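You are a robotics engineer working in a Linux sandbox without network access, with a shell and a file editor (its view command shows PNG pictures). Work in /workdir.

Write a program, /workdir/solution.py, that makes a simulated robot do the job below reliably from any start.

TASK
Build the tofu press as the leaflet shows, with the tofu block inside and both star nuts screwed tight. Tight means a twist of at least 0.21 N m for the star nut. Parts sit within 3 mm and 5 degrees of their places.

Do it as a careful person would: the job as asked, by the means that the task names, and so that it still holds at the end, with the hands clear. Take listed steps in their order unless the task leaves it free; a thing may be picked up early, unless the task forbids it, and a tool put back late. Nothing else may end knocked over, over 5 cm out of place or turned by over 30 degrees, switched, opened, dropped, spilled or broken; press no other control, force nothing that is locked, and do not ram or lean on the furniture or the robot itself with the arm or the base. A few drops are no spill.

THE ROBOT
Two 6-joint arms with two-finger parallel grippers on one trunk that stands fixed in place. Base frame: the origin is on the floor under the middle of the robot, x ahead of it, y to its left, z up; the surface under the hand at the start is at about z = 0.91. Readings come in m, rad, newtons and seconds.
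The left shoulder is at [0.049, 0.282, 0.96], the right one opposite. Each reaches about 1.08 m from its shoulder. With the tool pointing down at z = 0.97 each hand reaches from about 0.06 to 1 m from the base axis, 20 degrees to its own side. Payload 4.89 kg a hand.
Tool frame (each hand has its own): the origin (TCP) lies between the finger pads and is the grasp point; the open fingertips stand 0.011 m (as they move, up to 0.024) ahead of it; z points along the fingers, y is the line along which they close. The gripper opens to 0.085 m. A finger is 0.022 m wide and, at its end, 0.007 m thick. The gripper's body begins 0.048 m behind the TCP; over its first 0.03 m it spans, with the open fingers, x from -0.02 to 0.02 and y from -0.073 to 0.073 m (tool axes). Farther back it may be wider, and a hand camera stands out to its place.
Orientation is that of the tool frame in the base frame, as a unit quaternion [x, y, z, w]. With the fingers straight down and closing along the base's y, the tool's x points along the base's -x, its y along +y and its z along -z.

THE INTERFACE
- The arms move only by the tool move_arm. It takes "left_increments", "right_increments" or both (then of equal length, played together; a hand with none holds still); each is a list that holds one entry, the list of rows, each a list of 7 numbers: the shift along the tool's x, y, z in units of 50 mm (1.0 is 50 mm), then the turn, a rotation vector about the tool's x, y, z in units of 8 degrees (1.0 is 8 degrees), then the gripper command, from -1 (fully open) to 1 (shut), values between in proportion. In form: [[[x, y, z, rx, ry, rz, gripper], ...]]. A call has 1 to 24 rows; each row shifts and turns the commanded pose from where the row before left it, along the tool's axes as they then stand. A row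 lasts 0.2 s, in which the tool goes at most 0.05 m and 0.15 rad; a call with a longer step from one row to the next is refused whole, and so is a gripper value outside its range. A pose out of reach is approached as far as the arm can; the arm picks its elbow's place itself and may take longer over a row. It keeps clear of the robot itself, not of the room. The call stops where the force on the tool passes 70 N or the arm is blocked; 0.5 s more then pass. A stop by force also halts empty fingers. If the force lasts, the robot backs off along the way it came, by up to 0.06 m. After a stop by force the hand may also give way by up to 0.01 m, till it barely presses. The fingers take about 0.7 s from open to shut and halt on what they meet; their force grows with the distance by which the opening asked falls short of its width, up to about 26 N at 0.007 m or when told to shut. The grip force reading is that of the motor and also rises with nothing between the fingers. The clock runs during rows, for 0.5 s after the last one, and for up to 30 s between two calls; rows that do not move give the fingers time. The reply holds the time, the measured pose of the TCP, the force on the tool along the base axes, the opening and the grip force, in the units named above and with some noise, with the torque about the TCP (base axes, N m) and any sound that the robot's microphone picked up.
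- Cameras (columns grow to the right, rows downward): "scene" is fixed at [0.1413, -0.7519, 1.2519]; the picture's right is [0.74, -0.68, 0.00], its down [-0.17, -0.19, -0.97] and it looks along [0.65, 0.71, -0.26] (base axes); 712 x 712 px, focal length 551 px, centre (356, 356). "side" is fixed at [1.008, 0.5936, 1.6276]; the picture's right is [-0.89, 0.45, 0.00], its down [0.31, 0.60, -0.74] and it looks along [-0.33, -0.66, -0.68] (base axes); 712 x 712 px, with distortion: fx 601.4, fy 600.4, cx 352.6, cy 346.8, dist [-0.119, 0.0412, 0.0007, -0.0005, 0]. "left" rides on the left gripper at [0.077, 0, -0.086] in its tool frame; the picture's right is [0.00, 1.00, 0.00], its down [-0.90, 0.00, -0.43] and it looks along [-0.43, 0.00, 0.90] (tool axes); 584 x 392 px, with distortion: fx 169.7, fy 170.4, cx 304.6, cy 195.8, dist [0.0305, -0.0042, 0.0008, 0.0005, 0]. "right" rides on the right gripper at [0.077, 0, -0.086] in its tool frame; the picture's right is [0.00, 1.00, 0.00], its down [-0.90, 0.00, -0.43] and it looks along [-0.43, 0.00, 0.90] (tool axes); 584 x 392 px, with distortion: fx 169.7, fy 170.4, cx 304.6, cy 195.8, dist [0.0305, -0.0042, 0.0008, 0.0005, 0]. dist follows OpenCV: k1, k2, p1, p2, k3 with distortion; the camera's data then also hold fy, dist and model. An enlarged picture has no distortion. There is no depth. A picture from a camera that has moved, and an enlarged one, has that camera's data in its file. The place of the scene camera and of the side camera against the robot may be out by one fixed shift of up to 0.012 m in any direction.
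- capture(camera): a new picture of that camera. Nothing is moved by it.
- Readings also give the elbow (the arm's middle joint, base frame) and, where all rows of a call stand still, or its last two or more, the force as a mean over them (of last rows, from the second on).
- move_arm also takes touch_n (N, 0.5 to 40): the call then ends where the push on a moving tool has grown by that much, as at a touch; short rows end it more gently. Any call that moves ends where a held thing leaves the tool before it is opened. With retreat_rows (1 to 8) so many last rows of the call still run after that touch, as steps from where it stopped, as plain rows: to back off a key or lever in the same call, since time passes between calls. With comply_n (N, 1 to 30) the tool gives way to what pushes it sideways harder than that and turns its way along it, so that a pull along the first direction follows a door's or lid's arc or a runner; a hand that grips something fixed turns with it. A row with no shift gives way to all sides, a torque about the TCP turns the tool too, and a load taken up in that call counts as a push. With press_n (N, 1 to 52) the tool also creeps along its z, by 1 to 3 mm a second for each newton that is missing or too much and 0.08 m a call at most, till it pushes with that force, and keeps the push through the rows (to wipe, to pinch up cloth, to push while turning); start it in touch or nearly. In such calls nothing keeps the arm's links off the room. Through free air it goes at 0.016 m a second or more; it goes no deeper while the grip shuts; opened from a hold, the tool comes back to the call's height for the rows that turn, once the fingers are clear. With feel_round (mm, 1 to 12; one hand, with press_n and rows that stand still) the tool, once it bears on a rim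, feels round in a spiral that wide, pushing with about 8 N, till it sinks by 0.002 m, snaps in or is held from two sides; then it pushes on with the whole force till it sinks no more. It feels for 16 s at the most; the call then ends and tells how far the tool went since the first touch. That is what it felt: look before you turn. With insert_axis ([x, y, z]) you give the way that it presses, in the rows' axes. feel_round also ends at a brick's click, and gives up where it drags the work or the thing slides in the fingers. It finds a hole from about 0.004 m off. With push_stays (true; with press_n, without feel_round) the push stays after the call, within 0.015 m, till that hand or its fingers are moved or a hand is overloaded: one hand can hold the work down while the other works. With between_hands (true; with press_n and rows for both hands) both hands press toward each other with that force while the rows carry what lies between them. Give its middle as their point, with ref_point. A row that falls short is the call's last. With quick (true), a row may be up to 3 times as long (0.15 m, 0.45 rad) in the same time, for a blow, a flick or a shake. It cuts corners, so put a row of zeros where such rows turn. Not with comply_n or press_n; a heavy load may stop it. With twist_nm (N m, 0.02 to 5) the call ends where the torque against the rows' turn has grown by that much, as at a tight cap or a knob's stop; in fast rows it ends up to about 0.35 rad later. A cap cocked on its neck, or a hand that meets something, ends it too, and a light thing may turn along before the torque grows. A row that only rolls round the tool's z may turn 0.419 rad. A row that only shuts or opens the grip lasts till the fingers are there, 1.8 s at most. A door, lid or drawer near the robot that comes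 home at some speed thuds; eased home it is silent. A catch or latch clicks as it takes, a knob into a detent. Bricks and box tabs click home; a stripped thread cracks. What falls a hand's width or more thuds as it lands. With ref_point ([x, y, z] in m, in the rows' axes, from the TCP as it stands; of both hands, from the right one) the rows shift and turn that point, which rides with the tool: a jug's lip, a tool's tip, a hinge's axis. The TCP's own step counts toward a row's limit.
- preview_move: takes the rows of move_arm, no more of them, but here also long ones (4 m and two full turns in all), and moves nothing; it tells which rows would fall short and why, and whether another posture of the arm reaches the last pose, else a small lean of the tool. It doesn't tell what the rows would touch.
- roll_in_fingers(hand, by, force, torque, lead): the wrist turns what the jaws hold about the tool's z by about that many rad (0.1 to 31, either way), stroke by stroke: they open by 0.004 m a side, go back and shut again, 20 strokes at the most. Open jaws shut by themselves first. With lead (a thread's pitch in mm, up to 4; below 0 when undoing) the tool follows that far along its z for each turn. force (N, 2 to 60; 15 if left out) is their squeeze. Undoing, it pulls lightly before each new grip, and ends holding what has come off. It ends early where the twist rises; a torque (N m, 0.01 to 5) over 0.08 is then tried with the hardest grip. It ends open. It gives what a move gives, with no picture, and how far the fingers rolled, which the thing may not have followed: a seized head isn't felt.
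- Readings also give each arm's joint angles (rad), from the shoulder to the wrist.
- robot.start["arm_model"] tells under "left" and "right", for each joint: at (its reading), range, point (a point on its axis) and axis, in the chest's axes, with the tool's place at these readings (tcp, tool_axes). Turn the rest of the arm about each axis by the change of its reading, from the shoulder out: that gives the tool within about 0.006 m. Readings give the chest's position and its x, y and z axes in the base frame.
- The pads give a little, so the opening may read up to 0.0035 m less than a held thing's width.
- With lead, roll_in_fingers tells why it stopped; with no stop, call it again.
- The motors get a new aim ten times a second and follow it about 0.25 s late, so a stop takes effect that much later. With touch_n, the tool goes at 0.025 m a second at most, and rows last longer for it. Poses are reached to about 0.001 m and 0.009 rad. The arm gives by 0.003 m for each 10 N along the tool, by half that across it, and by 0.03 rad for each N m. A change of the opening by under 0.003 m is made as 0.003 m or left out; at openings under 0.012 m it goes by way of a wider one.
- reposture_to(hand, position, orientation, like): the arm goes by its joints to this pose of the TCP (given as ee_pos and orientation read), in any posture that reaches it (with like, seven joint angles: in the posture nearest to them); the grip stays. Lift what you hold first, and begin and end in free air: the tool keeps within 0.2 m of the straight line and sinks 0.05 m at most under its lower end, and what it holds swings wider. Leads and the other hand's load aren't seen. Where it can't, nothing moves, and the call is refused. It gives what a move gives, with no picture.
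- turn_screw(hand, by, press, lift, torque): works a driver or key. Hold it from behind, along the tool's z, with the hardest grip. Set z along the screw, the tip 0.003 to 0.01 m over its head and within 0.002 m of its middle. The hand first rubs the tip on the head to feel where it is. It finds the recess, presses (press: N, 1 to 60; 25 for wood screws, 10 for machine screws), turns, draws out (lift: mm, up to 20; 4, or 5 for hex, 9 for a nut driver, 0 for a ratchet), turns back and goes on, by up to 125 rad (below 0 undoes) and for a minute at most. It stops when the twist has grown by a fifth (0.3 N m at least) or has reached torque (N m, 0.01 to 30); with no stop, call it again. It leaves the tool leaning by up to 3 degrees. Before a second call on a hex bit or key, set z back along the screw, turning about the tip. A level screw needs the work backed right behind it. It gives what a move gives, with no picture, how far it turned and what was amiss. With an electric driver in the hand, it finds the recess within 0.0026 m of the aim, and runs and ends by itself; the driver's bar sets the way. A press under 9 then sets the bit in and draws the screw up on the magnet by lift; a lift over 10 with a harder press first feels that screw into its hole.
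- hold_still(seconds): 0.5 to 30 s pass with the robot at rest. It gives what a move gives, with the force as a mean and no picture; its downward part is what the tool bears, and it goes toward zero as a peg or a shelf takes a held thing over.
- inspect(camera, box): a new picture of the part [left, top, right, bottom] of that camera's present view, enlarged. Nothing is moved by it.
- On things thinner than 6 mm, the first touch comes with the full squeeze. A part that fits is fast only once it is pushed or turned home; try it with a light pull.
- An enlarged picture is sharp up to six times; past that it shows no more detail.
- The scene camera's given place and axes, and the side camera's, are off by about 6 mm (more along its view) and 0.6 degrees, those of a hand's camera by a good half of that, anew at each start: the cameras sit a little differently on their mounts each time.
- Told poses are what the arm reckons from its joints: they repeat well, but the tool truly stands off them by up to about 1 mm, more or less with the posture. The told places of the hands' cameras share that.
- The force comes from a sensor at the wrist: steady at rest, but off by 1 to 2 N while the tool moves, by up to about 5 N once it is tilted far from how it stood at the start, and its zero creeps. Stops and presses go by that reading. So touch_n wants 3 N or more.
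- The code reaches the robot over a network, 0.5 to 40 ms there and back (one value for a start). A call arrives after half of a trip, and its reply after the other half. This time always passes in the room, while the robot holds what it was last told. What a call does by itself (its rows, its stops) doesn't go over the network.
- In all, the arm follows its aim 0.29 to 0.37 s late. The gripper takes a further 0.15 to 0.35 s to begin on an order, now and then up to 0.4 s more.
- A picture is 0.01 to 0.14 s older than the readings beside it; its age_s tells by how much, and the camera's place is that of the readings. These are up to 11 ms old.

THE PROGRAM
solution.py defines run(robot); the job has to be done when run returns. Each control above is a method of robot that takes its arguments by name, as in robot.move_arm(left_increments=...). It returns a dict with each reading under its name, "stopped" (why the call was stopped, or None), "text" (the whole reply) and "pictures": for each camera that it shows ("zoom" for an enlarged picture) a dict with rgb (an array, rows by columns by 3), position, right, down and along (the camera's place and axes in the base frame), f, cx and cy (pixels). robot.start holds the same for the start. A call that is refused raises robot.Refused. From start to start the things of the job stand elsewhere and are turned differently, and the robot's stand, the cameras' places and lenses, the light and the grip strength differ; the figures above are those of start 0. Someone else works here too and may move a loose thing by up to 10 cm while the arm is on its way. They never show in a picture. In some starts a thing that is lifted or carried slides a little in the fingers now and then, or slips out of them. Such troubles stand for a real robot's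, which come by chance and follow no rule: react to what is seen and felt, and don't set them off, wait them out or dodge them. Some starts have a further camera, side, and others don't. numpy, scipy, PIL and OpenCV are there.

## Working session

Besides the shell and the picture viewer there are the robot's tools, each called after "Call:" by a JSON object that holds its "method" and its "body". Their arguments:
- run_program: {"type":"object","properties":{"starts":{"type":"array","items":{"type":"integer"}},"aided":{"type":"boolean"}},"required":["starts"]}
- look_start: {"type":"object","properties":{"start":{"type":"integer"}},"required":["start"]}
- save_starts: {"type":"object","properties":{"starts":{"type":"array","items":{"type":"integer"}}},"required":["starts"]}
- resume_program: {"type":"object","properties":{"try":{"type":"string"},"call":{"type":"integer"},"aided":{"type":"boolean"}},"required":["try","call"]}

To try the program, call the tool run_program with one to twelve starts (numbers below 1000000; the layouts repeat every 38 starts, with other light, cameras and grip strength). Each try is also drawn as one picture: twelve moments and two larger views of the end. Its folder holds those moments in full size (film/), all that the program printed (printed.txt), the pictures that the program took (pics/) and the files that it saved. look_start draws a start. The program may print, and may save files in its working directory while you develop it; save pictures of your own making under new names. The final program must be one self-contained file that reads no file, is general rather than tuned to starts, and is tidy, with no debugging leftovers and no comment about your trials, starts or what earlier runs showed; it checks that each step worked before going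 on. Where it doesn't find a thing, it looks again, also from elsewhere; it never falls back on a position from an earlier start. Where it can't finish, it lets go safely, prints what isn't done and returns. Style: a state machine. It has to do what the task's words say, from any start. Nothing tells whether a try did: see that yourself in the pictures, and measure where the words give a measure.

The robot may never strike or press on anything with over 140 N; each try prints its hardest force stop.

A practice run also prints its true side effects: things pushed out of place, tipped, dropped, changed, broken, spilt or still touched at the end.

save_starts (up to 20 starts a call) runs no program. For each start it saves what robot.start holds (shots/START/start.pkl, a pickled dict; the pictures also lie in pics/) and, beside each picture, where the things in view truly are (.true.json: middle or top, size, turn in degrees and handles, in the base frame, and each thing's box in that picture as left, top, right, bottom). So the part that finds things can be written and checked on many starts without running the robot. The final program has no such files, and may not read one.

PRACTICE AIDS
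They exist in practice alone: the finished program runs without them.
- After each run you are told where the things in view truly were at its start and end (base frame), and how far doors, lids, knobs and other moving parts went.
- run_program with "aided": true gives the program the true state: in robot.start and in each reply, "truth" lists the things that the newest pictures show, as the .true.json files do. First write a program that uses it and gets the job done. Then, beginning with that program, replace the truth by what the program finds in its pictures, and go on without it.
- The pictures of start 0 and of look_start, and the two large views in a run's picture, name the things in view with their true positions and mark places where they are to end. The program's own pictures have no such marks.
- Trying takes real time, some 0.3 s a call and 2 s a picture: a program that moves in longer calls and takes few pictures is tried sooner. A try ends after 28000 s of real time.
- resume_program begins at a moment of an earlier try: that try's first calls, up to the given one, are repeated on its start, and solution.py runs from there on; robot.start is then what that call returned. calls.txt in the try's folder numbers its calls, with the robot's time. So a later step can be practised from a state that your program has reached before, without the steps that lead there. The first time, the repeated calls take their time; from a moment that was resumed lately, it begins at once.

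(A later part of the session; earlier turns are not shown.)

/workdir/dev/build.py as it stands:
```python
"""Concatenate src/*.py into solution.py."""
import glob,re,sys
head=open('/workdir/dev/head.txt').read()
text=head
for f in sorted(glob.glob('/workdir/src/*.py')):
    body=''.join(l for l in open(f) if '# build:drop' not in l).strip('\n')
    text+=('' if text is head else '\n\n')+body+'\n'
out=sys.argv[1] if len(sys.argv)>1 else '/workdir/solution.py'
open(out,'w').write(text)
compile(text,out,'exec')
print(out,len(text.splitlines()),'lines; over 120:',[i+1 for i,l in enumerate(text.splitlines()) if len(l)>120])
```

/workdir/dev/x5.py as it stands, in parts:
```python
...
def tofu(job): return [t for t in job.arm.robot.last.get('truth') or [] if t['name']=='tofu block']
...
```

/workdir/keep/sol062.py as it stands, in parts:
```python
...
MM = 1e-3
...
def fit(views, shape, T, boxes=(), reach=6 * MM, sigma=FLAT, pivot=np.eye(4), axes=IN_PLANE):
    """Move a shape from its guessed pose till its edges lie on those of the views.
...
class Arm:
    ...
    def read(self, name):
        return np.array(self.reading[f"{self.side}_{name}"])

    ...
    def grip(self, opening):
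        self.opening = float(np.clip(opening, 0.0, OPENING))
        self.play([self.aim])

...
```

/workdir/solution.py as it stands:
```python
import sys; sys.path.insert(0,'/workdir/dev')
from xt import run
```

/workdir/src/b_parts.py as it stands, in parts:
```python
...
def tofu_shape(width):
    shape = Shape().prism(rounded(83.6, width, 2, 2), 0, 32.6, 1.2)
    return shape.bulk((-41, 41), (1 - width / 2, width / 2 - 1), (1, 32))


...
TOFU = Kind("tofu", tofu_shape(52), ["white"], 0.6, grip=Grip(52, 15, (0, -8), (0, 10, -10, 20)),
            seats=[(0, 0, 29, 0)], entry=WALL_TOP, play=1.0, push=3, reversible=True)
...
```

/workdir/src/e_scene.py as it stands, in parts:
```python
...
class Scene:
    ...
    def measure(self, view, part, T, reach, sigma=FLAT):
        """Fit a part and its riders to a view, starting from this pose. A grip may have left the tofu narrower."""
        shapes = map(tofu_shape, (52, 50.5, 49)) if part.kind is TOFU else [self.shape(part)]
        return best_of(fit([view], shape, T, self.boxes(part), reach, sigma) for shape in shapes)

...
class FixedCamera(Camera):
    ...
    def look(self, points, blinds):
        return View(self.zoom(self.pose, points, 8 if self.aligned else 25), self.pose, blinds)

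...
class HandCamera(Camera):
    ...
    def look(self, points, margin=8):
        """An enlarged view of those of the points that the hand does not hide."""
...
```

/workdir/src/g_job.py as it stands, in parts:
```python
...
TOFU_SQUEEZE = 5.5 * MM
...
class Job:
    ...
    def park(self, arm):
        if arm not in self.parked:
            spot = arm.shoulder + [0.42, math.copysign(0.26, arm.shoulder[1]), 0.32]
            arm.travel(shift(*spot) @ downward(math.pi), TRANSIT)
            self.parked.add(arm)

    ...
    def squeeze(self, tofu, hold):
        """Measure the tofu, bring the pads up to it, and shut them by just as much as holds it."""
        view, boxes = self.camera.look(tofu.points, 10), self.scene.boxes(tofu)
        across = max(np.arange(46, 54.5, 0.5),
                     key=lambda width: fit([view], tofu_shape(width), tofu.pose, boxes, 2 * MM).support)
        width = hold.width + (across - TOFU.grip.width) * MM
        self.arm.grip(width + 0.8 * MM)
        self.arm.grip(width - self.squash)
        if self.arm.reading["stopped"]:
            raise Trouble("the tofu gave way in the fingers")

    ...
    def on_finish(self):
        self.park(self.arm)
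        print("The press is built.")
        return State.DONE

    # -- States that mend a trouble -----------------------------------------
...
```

```bash
cd /workdir && sed -n 200,262p src/d_arm.py; ls runs/064_start159 runs/064_start159/film; grep -n "def tick_off" -B2 -A14 src/g_job.py; grep -n "def watch" -A22 src/g_job.py
```

```text
            error = untwist(inv(aim) @ self.pose)
            astray = norm(error[:3]) > 10 * MM or norm(error[3:]) > 4 * DEG
            stopped = self.reading["stopped"] or ("the arm fell short" if astray else None)
            slack = 0.0 if stopped or "press_n" in options else np.clip(0.7 * error, -DEADBAND, DEADBAND)
            self.aim = aim @ twist(error - slack)
            if stopped:
                return stopped
        return None

    def move(self, *goals, speed=FAST, spin=0.68):
        """Go through the goals in turn; anything that stops the arm is a trouble."""
        legs = zip((self.aim,) + goals, goals)
        stopped = self.play([T for start, goal in legs for T in self.path(start, goal, speed, spin)])
        if stopped:
            raise Trouble(stopped)

    def feel(self, goal, speed, force=TOUCH):
        """Go toward the goal till something is touched. Tells whether the arm was stopped."""
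        return bool(self.play(self.path(self.aim, goal, speed, 0.15), touch_n=force))

    def lift(self, height, speed=FAST):
        if height > 0:
            self.move(self.within_reach(shift(z=height) @ self.aim, 3 * MM), speed=speed)

    def back(self, distance):
        self.move(self.within_reach(self.aim @ shift(z=-distance), 3 * MM), speed=2 * SLOW)

    def travel(self, goal, level, speed=FAST):
        """Go up to the level, across, and down to the goal."""
        over = [self.within_reach(shift(z=max(0.0, level - T[2, 3])) @ T) for T in (self.aim, goal)]
        step = untwist(inv(self.aim) @ goal)
        near = norm((goal - self.aim)[:2, 3]) < 20 * MM and norm(step[3:]) < 15 * DEG
        self.move(*([] if near else over), goal, speed=speed)

    def settle(self, goal, points, tolerance):
        """Bring points that ride with the tool to where the goal puts them, as seen from above.

        The arm rounds off steps under a millimetre, so each try steps aside and comes back in one longer step.
        """
        wanted = apply(goal, points)
        for attempt in range(8):
            miss = np.linalg.norm((wanted - apply(self.pose, points))[:, :2], axis=1).max()
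            if miss < tolerance * (1 + attempt / 8):
                return
            way = 0.3 + 1.7 * attempt
            aside = shift(5 * MM * math.cos(way), 5 * MM * math.sin(way), 3 * MM) @ turn(z=2 * DEG)
            stopped = self.play([about(wanted.mean(0), aside) @ goal, goal])
            if stopped:
                raise Trouble(stopped)

    def grip(self, opening):
        self.opening = float(np.clip(opening, 0.0, OPENING))
        self.play([self.aim])

    def release(self, by):
        """Open the fingers by so much, or as far as they have room."""
        self.grip(min(self.gap + by, self.widest))

    def call(self, control, **arguments):
        """Run one of the robot's own routines with this hand. Tells why it stopped early, if it did."""
        self.note(getattr(self.robot, control)(hand=self.side, **arguments))
        self.aim, self.opening = self.pose, self.gap
        return self.reading["stopped"]
runs/064_start159:
calls.txt
film
film.png
pics
printed.txt
solution.py

runs/064_start159/film:
00_0s.png
01_31s.png
02_67s.png
03_99s.png
04_129s.png
05_167s.png
06_232s.png
07_306s.png
08_378s.png
09_521s.png
10_752s.png
11_949s.png
283-        arm.settle(self.tool_for(kind.entry + HOVER, offset), apply(self.part.local, foot(kind)), kind.play)
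284-
285:    def tick_off(self):
286-        self.built.append(self.part)
287-        self.tries = self.balks = self.planner.whim = 0
288-        return State.PLAN
289-
290-    # -- States of the build ------------------------------------------------
291-
292-    def on_survey(self):
293-        aside = ASIDES[self.tries % 3] if self.tries else (0, 0)
294-        for kinds, extras in (([BASE], []), (ON_COUNTER, [SCALE])):
295-            for spot in LOOKOUTS:
296-                view = self.scene.missing(kinds) and self.overlook(spot, aside)
297-                if view:
298-                    self.scene.scan(view, self.scene.missing(kinds + extras))
299-            if self.scene.missing(kinds):
242:    def watch(self, reach):
243-        """Look at the press and the part from the hand and from the side, and refresh the press's pose."""
244-        part, base, scene = self.part, self.base, self.scene
245-        points = np.vstack([base.points, part.points])
246-        views = [self.camera.look(points), self.watcher.look(points, self.arm.boxes + self.arms[1].boxes)]
247-        base.put(on_counter(base.pose), None)
248-        shape = loaded(BASE, [(other.kind, other.local) for other in self.built])
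249-        boxes = part.kind.shape.boxes_at(part.pose) + [box for other in scene.others(base)
250-                                                       for box in other.kind.shape.boxes_at(other.pose)]
251-        press = fit(views[:1], shape, base.pose, boxes, reach, NEAR)
252-        if press.firm < 0.38:
253-            raise Trouble("the press is not where it was", base)
254-        base.put(press.pose, None)
255-        return views if self.watcher.align(views[1], shape, base.pose, boxes) else views[:1]
256-
257-    def seated(self, part, views, proof):
258-        """Whether the views show a part where it has been built in."""
259-        result = refit(views, part.kind.shape, [part.pose], self.scene.boxes(part), SEATED, LOOSE, 0.07)
260-        return result.support > proof and part.kind.sits(result.pose, part.pose)
261-
262-    def tool_for(self, height, offset=(0, 0)):
263-        """The tool's pose that holds the part over its seat, its underside at this height on the base."""
264-        seat = self.plan.seat
```

View /workdir/runs/064_start159/film/11_949s.png

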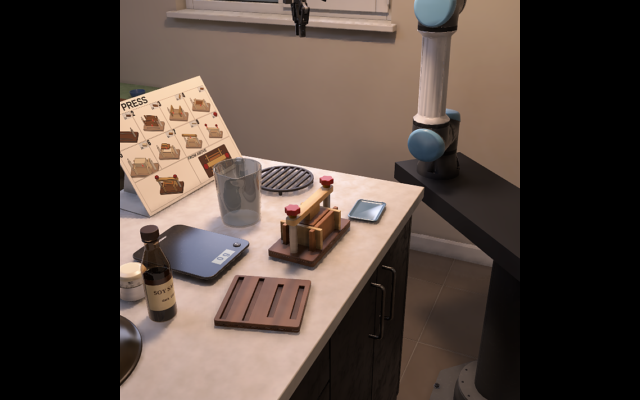

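```bash
cd /workdir && ls runs/064_start159/pics | tail -5; cat runs/064_start159/pics/$(ls runs/064_start159/pics | grep json | tail -2 | head -1) | head -c 900; echo; grep -n "TRANSIT" src/*.py | head -3; grep -n "^FAST\|^SLOW\|FAST," src/*.py | head -3; cat dev/xt.py | head -40
```

```text
341_zoom.png
360_zoom.json
360_zoom.png
361_zoom.json
361_zoom.png
{"position": [0.5803, 0.0422, 1.173], "right": [0.539, 0.8423, -0.0034], "down": [0.762, -0.4859, 0.4282], "along": [0.3589, -0.2333, -0.9037], "f": 517.2, "cx": 83.9, "cy": 232.6, "age_s": 0.024}
src/d_arm.py:17:TRANSIT = HEADROOM + 0.06
src/e_scene.py:225:            T[2, 3] = max(T[2, 3], TRANSIT)
src/f_plan.py:123:        beyond = outside(self.fore, corners[corners[:, 2] < TRANSIT])
src/d_arm.py:13:FAST, CARRY, SLOW, CREEP = 0.22, 0.14, 0.025, 0.008
src/d_arm.py:209:    def move(self, *goals, speed=FAST, spin=0.68):
"""Squeeze experiments on the tofu, from a moment at which the open fingers stand round it."""
import json, numpy as np
def run(robot):
    s=robot.start; side=min(('left','right'),key=lambda h:s[h+'_ee_pos'][2]); seed,*tests=json.load(open('/workdir/dev/exp.json')); rng=np.random.default_rng(seed)
    def G(mm): return 1-2*mm/85
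    def go(*mms,dz=0): return robot.move_arm(**{side+'_increments':[[[0,0,-dz/50,0,0,0,G(x)] for x in mms]]})
    def tag(r): return '%.1f/%.1f%s'%(1000*r[side+'_finger_gap'],r[side+'_gripper_force'],'!'+r['stopped'][18:60] if r['stopped'] else '')
    for n,steps in tests:
        out=[]
        for k in range(n):
            go(60+rng.uniform(-.5,.5)); d=rng.uniform(-.3,.3); rs=[go(*[x+d for x in np.atleast_1d(st)]) for st in steps]
            out.append(tag(rs[-1])); bad=any(r['stopped'] for r in rs)
            if bad: out.append('<'+' '.join(map(tag,rs))); break
        print(steps,len(out),' '.join(out))
        if bad: break
    go(64); robot.capture(camera=side)
```

```bash
cd /workdir && ls -t dev | head -8 && f=$(ls -t dev/*.py | sed -n 2p) && echo $f && head -50 $f; grep -n "^TOFU\b\|^TOFU =" -A4 src/b_parts.py; grep -n "def tofu_shape" -A8 src/b_parts.py; grep -l "slides in the fingers" runs/*/printed.txt | tail -20; grep -l "gave way" runs/*/printed.txt | tail
```

```text
__pycache__
exp.json
xt.py
tq.py
mcd.py
mc.py
nom.py
u122.py
dev/tq.py
"""Support of each tofu width in the picture taken before the squeeze."""
import sys,glob,json,cv2; sys.path[:0]=['/workdir/keep']
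from sol062 import *
np.set_printoptions(suppress=True,linewidth=220,precision=2)
def pic(d,call):
    calls=[int(l.split()[0]) for l in open(d+'/calls.txt') if 'inspect' in l]
    files=sorted(glob.glob(d+'/pics/*zoom.png'),key=lambda f:int(f.split('/')[-1].split('_')[0]))
    f=files[calls.index(call)]; p=json.load(open(f[:-4]+'.json')); p['rgb']=cv2.imread(f)[...,::-1]; return p
def squeezes(d):
    c=[l.split() for l in open(d+'/calls.txt')]; k=''.join(x[3][0] for x in c)
    import re
    return [m.start()+4 for m in re.finditer('(?=imMiM)'.replace('M','m').replace('immim','immimm'),k)]
def study(d,call):
    p=pic(d,call); cam=told_pose(p); tool=cam@inv(pose(HandCamera.PLACE,np.array([[0,1,0],[-.9,0,-.43],[-.43,0,.9]]).T/[1,.9975,.9975]))
    view=View(p,cam,hand_shape(.064).boxes_at(tool))
    c=apply(tool,[0,0,fingertip(.052)]); best=None
    T=shift(c[0],c[1],.915)@turn(z=heading(tool))
    r=best_of(fit([view],tofu_shape(w),T@shift(x*MM),[],6*MM,np.r_[20*MM,20*MM,2*MM,.3*DEG,.3*DEG,5*DEG]) for w in(52,49) for x in(0,))
    ws=np.arange(46,54.5,.5); s=np.array([fit([view],tofu_shape(w),r.pose,[],2*MM).support for w in ws])
    print(d[-12:],call,'dz %.1f'%((r.pose[2,3]-.915)/MM),'best',ws[s.argmax()],' '.join('%2d'%(100*x) for x in s))
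if __name__=='__main__':
    for run in sys.argv[1:]:
        d='/workdir/runs/'+run
        for c in squeezes(d):
            try: study(d,c)
            except Exception as e: print(run,c,e)
160:TOFU = Kind("tofu", tofu_shape(52), ["white"], 0.6, grip=Grip(52, 15, (0, -8), (0, 10, -10, 20)),
161-            seats=[(0, 0, 29, 0)], entry=WALL_TOP, play=1.0, push=3, reversible=True)
162-LID = Kind("lid", lid_shape(), ["orange", "yellow"], 0.58, grip=Grip(22, 15, (0, -8), (0, 10, -10, 20)),
163-           faces=[Faces(shift(z=5 * MM), 55)], seats=[(0, 0, 62, 0)], entry=WALL_TOP, play=0.6, push=4)
164-BAR = Kind("bar", bar_shape(), ["yellow"], 0.54, grip=Grip(26, 3.5, (0, -10), (0, 10, -10)),
70:def tofu_shape(width):
71-    shape = Shape().prism(rounded(83.6, width, 2, 2), 0, 32.6, 1.2)
72-    return shape.bulk((-41, 41), (1 - width / 2, width / 2 - 1), (1, 32))
73-
74-
75-def lid_shape():
76-    shape = Shape().prism(rounded(88, 55, 2, 2), 0, 10, 1).bulk((-43, 43), (-26.5, 26.5), (0.6, 9.4))
77-    shape.prism(rounded(52, 22, 1.5, 2), 10, 31, 1, rims=(False, True))
78-    return shape.bulk((-25.3, 25.3), (-10.3, 10.3), (10, 30.3))
runs/057_start119/printed.txt
runs/042_start53/printed.txt
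runs/045_start69/printed.txt
runs/053_start111/printed.txt
runs/062_start136/printed.txt
runs/064_start156/printed.txt
runs/064_start157/printed.txt
runs/064_start160/printed.txt
```

```bash
cd /workdir && time (ls runs | grep "^06[234]_" | xargs -n3 -P8 timeout 100 python dev/tq.py 2>&1 | awk '{print $1,$2,$3,$4,$5,$6}' | sort | awk '$4<3 && $4>-3' | paste - - - ); cat runs/057_start119/printed.txt; nproc
```

```text
062_start130 120 dz -0.5 best 46.0	062_start130 145 dz -0.3 best 52.0	062_start130 189 dz -0.6 best 47.0
062_start130 22 dz -0.1 best 46.0	062_start130 25 dz 0.3 best 53.0	062_start131 191 dz -0.3 best 47.5
062_start131 214 dz 1.5 best 52.5	062_start131 217 dz 2.6 best 52.0	062_start131 239 dz -0.5 best 47.0
062_start131 261 dz -0.3 best 46.5	062_start131 283 dz 2.0 best 49.0	062_start131 31 dz 0.1 best 53.0
062_start131 34 dz 0.1 best 51.0	062_start131 44 dz -0.1 best 53.5	062_start132 166 dz 1.5 best 49.0
062_start132 22 dz -0.2 best 52.0	062_start132 25 dz -0.0 best 50.5	062_start133 111 dz -0.5 best 54.0
062_start133 135 dz -0.3 best 48.5	062_start133 161 dz -1.3 best 52.0	062_start133 183 dz 0.4 best 46.0
062_start133 22 dz 0.3 best 50.5	062_start133 227 dz -0.6 best 49.0	062_start133 25 dz -0.7 best 48.0
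062_start133 65 dz 0.6 best 49.5	062_start134 171 dz -0.6 best 49.0	062_start134 193 dz -0.6 best 46.0
062_start134 215 dz -0.2 best 46.5	062_start134 22 dz 0.4 best 46.5	062_start134 25 dz 0.9 best 52.5
062_start135 124 dz 0.7 best 50.5	062_start135 152 dz 2.7 best 52.0	062_start135 174 dz -0.6 best 47.0
062_start135 196 dz 0.1 best 46.0	062_start135 219 dz -1.5 best 52.0	062_start135 22 dz -0.4 best 46.0
062_start135 249 dz 1.8 best 49.0	062_start135 25 dz 0.6 best 49.5	062_start136 114 dz -1.1 best 46.0
062_start136 139 dz 0.7 best 52.0	062_start136 153 dz 1.2 best 52.0	062_start136 156 dz 1.0 best 52.0
062_start136 178 dz -0.2 best 46.0	062_start136 19 dz -1.8 best 48.5	062_start136 89 dz -1.1 best 49.0
062_start137 134 dz 0.0 best 46.0	062_start137 203 dz -0.1 best 46.0	062_start137 22 dz 0.1 best 53.5
062_start137 25 dz -0.0 best 50.5	062_start137 258 dz 2.7 best 49.0	062_start138 127 dz -0.7 best 46.0
062_start138 152 dz 0.5 best 52.0	062_start138 155 dz 0.5 best 52.0	062_start138 22 dz -0.1 best 49.0
062_start138 249 dz 0.1 best 49.0	062_start138 25 dz -0.9 best 51.5	062_start139 148 dz -0.3 best 52.0
062_start139 151 dz -0.6 best 52.0	062_start139 19 dz -0.7 best 46.0	062_start139 194 dz 0.4 best 54.0
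062_start139 48 dz 0.3 best 46.5	062_start139 51 dz 0.7 best 48.5	062_start139 98 dz -0.6 best 48.0
062_start140 128 dz -0.0 best 46.5	062_start140 153 dz 0.9 best 52.0	062_start140 176 dz -0.6 best 46.5
062_start140 198 dz -0.2 best 47.0	062_start140 35 dz 0.2 best 53.0	062_start141 126 dz -1.1 best 53.5
062_start141 152 dz -0.2 best 49.0	062_start141 174 dz -0.7 best 48.5	062_start141 218 dz -1.6 best 48.0
062_start141 22 dz 0.2 best 46.0	062_start141 25 dz -0.1 best 46.5	062_start141 97 dz 0.1 best 54.0
063_start142 126 dz -0.7 best 46.0	063_start142 153 dz -0.8 best 49.0	063_start142 22 dz -0.6 best 46.0
063_start142 25 dz -0.5 best 50.5	063_start142 99 dz -0.8 best 48.5	063_start143 152 dz 1.6 best 52.0
063_start143 22 dz 0.6 best 46.5	063_start143 25 dz 0.6 best 50.0	063_start144 161 dz -0.5 best 46.0
063_start144 184 dz -0.3 best 52.0	063_start144 187 dz -0.5 best 52.0	063_start144 209 dz -1.0 best 46.0
063_start144 232 dz -1.3 best 50.0	063_start145 227 dz 0.4 best 52.0	063_start145 24 dz -0.2 best 49.5
063_start145 27 dz -1.1 best 48.0	063_start146 129 dz -0.1 best 54.0	063_start146 154 dz 0.0 best 49.0
063_start146 177 dz -0.1 best 46.0	063_start146 199 dz 2.1 best 51.0	063_start146 26 dz -0.2 best 48.5
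063_start146 29 dz -0.9 best 47.0	063_start147 113 dz -0.3 best 52.0	063_start147 124 dz -1.0 best 47.0
063_start147 141 dz -0.2 best 46.5	063_start147 169 dz 1.4 best 52.0	063_start147 19 dz 0.3 best 48.0
063_start147 212 dz 0.2 best 47.5	063_start147 215 dz 0.9 best 48.0	063_start147 295 dz 1.7 best 49.0
063_start147 87 dz -1.2 best 53.0	063_start148 113 dz -1.1 best 50.0	063_start148 168 dz -1.0 best 49.0
063_start148 17 dz -0.6 best 51.5	063_start148 249 dz -0.0 best 54.0	063_start149 130 dz -0.5 best 46.0
063_start149 154 dz -0.2 best 52.0	063_start149 176 dz 0.3 best 46.0	063_start149 220 dz 1.0 best 49.5
063_start149 249 dz -1.3 best 48.0	063_start149 26 dz 0.2 best 47.0	063_start149 29 dz 0.5 best 50.5
063_start150 121 dz -0.6 best 46.0	063_start150 147 dz 1.7 best 54.0	063_start150 22 dz -0.2 best 54.0
063_start150 242 dz -2.6 best 52.0	063_start150 25 dz 0.6 best 49.0	063_start151 173 dz 1.5 best 52.0
063_start151 195 dz -0.4 best 46.5	063_start151 22 dz 0.1 best 46.5	063_start151 25 dz 1.0 best 52.5
063_start151 51 dz -0.7 best 52.5	063_start152 164 dz 2.6 best 53.5	063_start152 186 dz -1.0 best 48.0
063_start152 22 dz -0.6 best 48.0	063_start152 25 dz -1.3 best 47.0	063_start153 151 dz 1.3 best 52.0
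063_start153 173 dz -1.0 best 46.5	063_start153 195 dz -0.2 best 51.0	063_start153 22 dz -0.3 best 47.0
063_start153 248 dz 1.2 best 49.0	063_start153 25 dz -0.2 best 51.5	064_start154 159 dz 2.7 best 52.0
064_start154 162 dz 2.2 best 52.0	064_start154 206 dz -0.2 best 46.5	064_start154 228 dz -2.6 best 52.0
064_start154 26 dz -0.1 best 46.0	064_start154 29 dz -0.0 best 52.5	064_start155 160 dz -1.3 best 52.0
064_start155 204 dz 0.6 best 46.0	064_start155 22 dz 0.3 best 51.5	064_start155 25 dz 0.2 best 47.0
064_start156 127 dz -1.3 best 47.0	064_start156 154 dz 0.3 best 52.0	064_start156 167 dz 0.3 best 51.5
064_start156 170 dz -1.2 best 52.0	064_start156 186 dz -2.3 best 52.0	064_start156 208 dz -0.0 best 46.0
064_start156 22 dz -0.1 best 50.5	064_start156 25 dz -0.6 best 51.5	064_start156 263 dz -0.6 best 50.5
064_start156 293 dz -0.3 best 49.0	064_start156 99 dz 0.7 best 47.5	064_start157 123 dz -1.8 best 49.0
064_start157 149 dz 2.8 best 52.0	064_start157 165 dz 1.7 best 52.0	064_start157 209 dz -0.2 best 47.0
064_start157 22 dz 0.1 best 47.5	064_start157 221 dz -0.3 best 46.0	064_start157 25 dz -0.5 best 47.5
064_start157 99 dz -1.0 best 49.0	064_start158 123 dz 0.1 best 48.5	064_start158 147 dz 0.8 best 52.0
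064_start158 150 dz 0.3 best 52.0	064_start158 172 dz -0.8 best 46.5	064_start158 194 dz -1.3 best 47.5
064_start158 22 dz 0.0 best 46.0	064_start158 248 dz -1.2 best 48.0	064_start158 25 dz 0.9 best 47.5
064_start159 105 dz -0.5 best 47.0	064_start159 130 dz -0.1 best 53.0	064_start159 22 dz -0.4 best 47.0
064_start159 25 dz -0.6 best 53.0	064_start160 173 dz 2.8 best 54.0	064_start160 22 dz 0.1 best 54.0
064_start160 25 dz -0.9 best 52.5	064_start161 123 dz -0.1 best 46.0	064_start161 159 dz 1.3 best 49.0
064_start161 181 dz 0.1 best 46.0	064_start161 19 dz -0.2 best 48.0	064_start161 225 dz -2.2 best 49.0
064_start161 93 dz 0.2 best 46.0	064_start161 96 dz 0.0 best 52.0	064_start162 127 dz -0.5 best 46.0
064_start162 154 dz 0.8 best 49.0	064_start162 192 dz -0.3 best 46.5	064_start162 22 dz -0.3 best 49.5
064_start162 25 dz 0.6 best 46.0	064_start162 337 dz 0.0 best 46.0	064_start163 121 dz 0.3 best 49.0
064_start163 175 dz 1.1 best 52.0	064_start163 178 dz 1.0 best 52.0	064_start163 200 dz 0.4 best 46.0
064_start163 22 dz -0.1 best 48.5	064_start163 25 dz 0.1 best 48.5	064_start163 260 dz 2.5 best 49.0
064_start163 95 dz -1.2 best 47.5	064_start164 129 dz -0.4 best 47.5	064_start164 156 dz 0.8 best 52.0
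064_start164 222 dz 0.9 best 49.0	064_start164 26 dz 0.1 best 48.0	064_start164 29 dz 0.0 best 51.0
064_start165 113 dz -0.6 best 46.0	064_start165 154 dz 2.0 best 54.0	064_start165 176 dz 0.6 best 52.0
064_start165 179 dz 0.5 best 52.0	064_start165 22 dz 0.1 best 49.5	064_start165 222 dz 1.8 best 53.0
064_start165 25 dz -0.7 best 47.5		
insert: the long board does not go in
carry: the press is not where it was
check: the drain grid does not sit in its place
fetch: the tofu slides in the fingers
The press is built.
2
real	1m51.093s
user	3m35.938s
sys	0m3.152s
```

```bash
cd /workdir && for r in 042_start53 045_start69 053_start111 057_start119; do echo == $r; cat runs/$r/printed.txt | grep -i tofu; grep -n "^TOFU_SQUEEZE\|self.squash\|arm.grip(.*width" runs/$r/solution.py | head -6; done; for d in $(ls runs | cut -c1-3 | sort -u | tail -32); do r=$(ls -d runs/${d}_* | head -1); echo $d $(ls -d runs/${d}_* | wc -l) $(grep -h "^TOFU_SQUEEZE" $r/solution.py); done | awk 'NF>2' | paste - - -
```

```text
== 042_start53
carry: the tofu is not seen in the fingers
fetch: the tofu gave way in the fingers
check: the tofu does not sit in its place
== 045_start69
fetch: the tofu gave way in the fingers
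fetch: the tofu is not where it was
fetch: the tofu is not where it was
fetch: the tofu is not where it was
fetch: the tofu is not where it was
== 053_start111
fetch: the tofu gave way in the fingers
1617:TOFU_SQUEEZE = 5.5 * MM
1648:        self.squash = TOFU_SQUEEZE
1767:        self.arm.grip(width + 0.8 * MM)
1768:        self.arm.grip(width - self.squash)
1785:            self.squash = min(self.squash + 0.3 * MM, TOFU_SQUEEZE + 0.6 * MM)
== 057_start119
fetch: the tofu slides in the fingers
1617:TOFU_SQUEEZE = 5.5 * MM
1648:        self.squash = TOFU_SQUEEZE
1767:        self.arm.grip(width + 0.8 * MM)
1768:        self.arm.grip(width - self.squash)
1785:            self.squash = min(self.squash + 0.3 * MM, TOFU_SQUEEZE + 0.6 * MM)
043 6 TOFU_SQUEEZE = 5.5 dev keep pics runs shots solution.py src start0 viz MM	053 12 TOFU_SQUEEZE = 5.5 dev keep pics runs shots solution.py src start0 viz MM	057 12 TOFU_SQUEEZE = 5.5 dev keep pics runs shots solution.py src start0 viz MM
062 12 TOFU_SQUEEZE = 5.5 dev keep pics runs shots solution.py src start0 viz MM	063 12 TOFU_SQUEEZE = 5.5 dev keep pics runs shots solution.py src start0 viz MM	064 12 TOFU_SQUEEZE = 5.5 dev keep pics runs shots solution.py src start0 viz MM
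```

```bash
cd /workdir && python - <<'E'
import re
p='src/g_job.py'; s=open(p).read()
s=s.replace("TOFU_SQUEEZE = 5.5 * MM","TOFU_SQUEEZE = 4.6 * MM")
s=s.replace("        self.squash = TOFU_SQUEEZE\n","        self.squash, self.squeezed = TOFU_SQUEEZE, False\n")
old=s[s.index('        """Measure the tofu, bring'):s.index("        self.arm.grip(width + 0.8 * MM)")]
new='''        """Bring the pads up to the tofu and shut them by just as much as holds it. A grip may leave it narrower."""
        width = hold.width
        if self.squeezed:
            view, boxes = self.camera.look(tofu.points, 10), self.scene.boxes(tofu)
            across = max(np.arange(46, 52.5, 0.5),
                         key=lambda size: fit([view], tofu_shape(size), tofu.pose, boxes, 2 * MM).support)
            width += (across - TOFU.grip.width) * MM
        self.squeezed = True
'''
s=s.replace(old,new)
s=s.replace("min(self.squash + 0.3 * MM, TOFU_SQUEEZE + 0.6 * MM)","min(self.squash + 0.5 * MM, TOFU_SQUEEZE + 1 * MM)")
s=s.replace('''        self.park(self.arm)
        print("The press is built.")
''','''        print("The press is built.")
        self.park(self.arm)
''')
open(p,'w').write(s)
p='src/e_scene.py'; s=open(p).read()
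s=s.replace("(52, 50.5, 49))","(52, 50.5, 49, 47.5))")
open(p,'w').write(s)
E
python dev/build.py && python -c "import solution" && diff keep/sol062.py solution.py; cp solution.py keep/sol070.py; grep -n "hold.width\|def width\|width=" src/f_plan.py src/b_parts.py | head; grep -n "Hold(" src/*.py
```

```text
/workdir/solution.py 2194 lines; over 120: []
1151c1151
<         shapes = map(tofu_shape, (52, 50.5, 49)) if part.kind is TOFU else [self.shape(part)]
---
>         shapes = map(tofu_shape, (52, 50.5, 49, 47.5)) if part.kind is TOFU else [self.shape(part)]
1648c1648
< TOFU_SQUEEZE = 5.5 * MM
---
> TOFU_SQUEEZE = 4.6 * MM
1679c1679
<         self.squash = TOFU_SQUEEZE
---
>         self.squash, self.squeezed = TOFU_SQUEEZE, False
1793,1797c1793,1800
<         """Measure the tofu, bring the pads up to it, and shut them by just as much as holds it."""
<         view, boxes = self.camera.look(tofu.points, 10), self.scene.boxes(tofu)
<         across = max(np.arange(46, 54.5, 0.5),
<                      key=lambda width: fit([view], tofu_shape(width), tofu.pose, boxes, 2 * MM).support)
<         width = hold.width + (across - TOFU.grip.width) * MM
---
>         """Bring the pads up to the tofu and shut them by just as much as holds it. A grip may leave it narrower."""
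>         width = hold.width
>         if self.squeezed:
>             view, boxes = self.camera.look(tofu.points, 10), self.scene.boxes(tofu)
>             across = max(np.arange(46, 52.5, 0.5),
>                          key=lambda size: fit([view], tofu_shape(size), tofu.pose, boxes, 2 * MM).support)
>             width += (across - TOFU.grip.width) * MM
>         self.squeezed = True
1816c1819
<             self.squash = min(self.squash + 0.3 * MM, TOFU_SQUEEZE + 0.6 * MM)
---
>             self.squash = min(self.squash + 0.5 * MM, TOFU_SQUEEZE + 1 * MM)
2053d2055
<         self.park(self.arm)
2054a2057
>         self.park(self.arm)
src/f_plan.py:60:    return hold.tool @ shift(z=z[np.abs(x) < 15 * MM].min() - fingertip(hold.width) - margin)
src/f_plan.py:218:                    options.append((cost + self.room_cost(hold.arm, T, hold.width + RELEASE_BY, points), T))
src/f_plan.py:28:        yield Hold(cost, arm, tool, grip.width * MM, grip.width * MM + OPEN_BY)
src/f_plan.py:46:                        yield Hold(cost, arm, tool @ spin, width, width + room)
```

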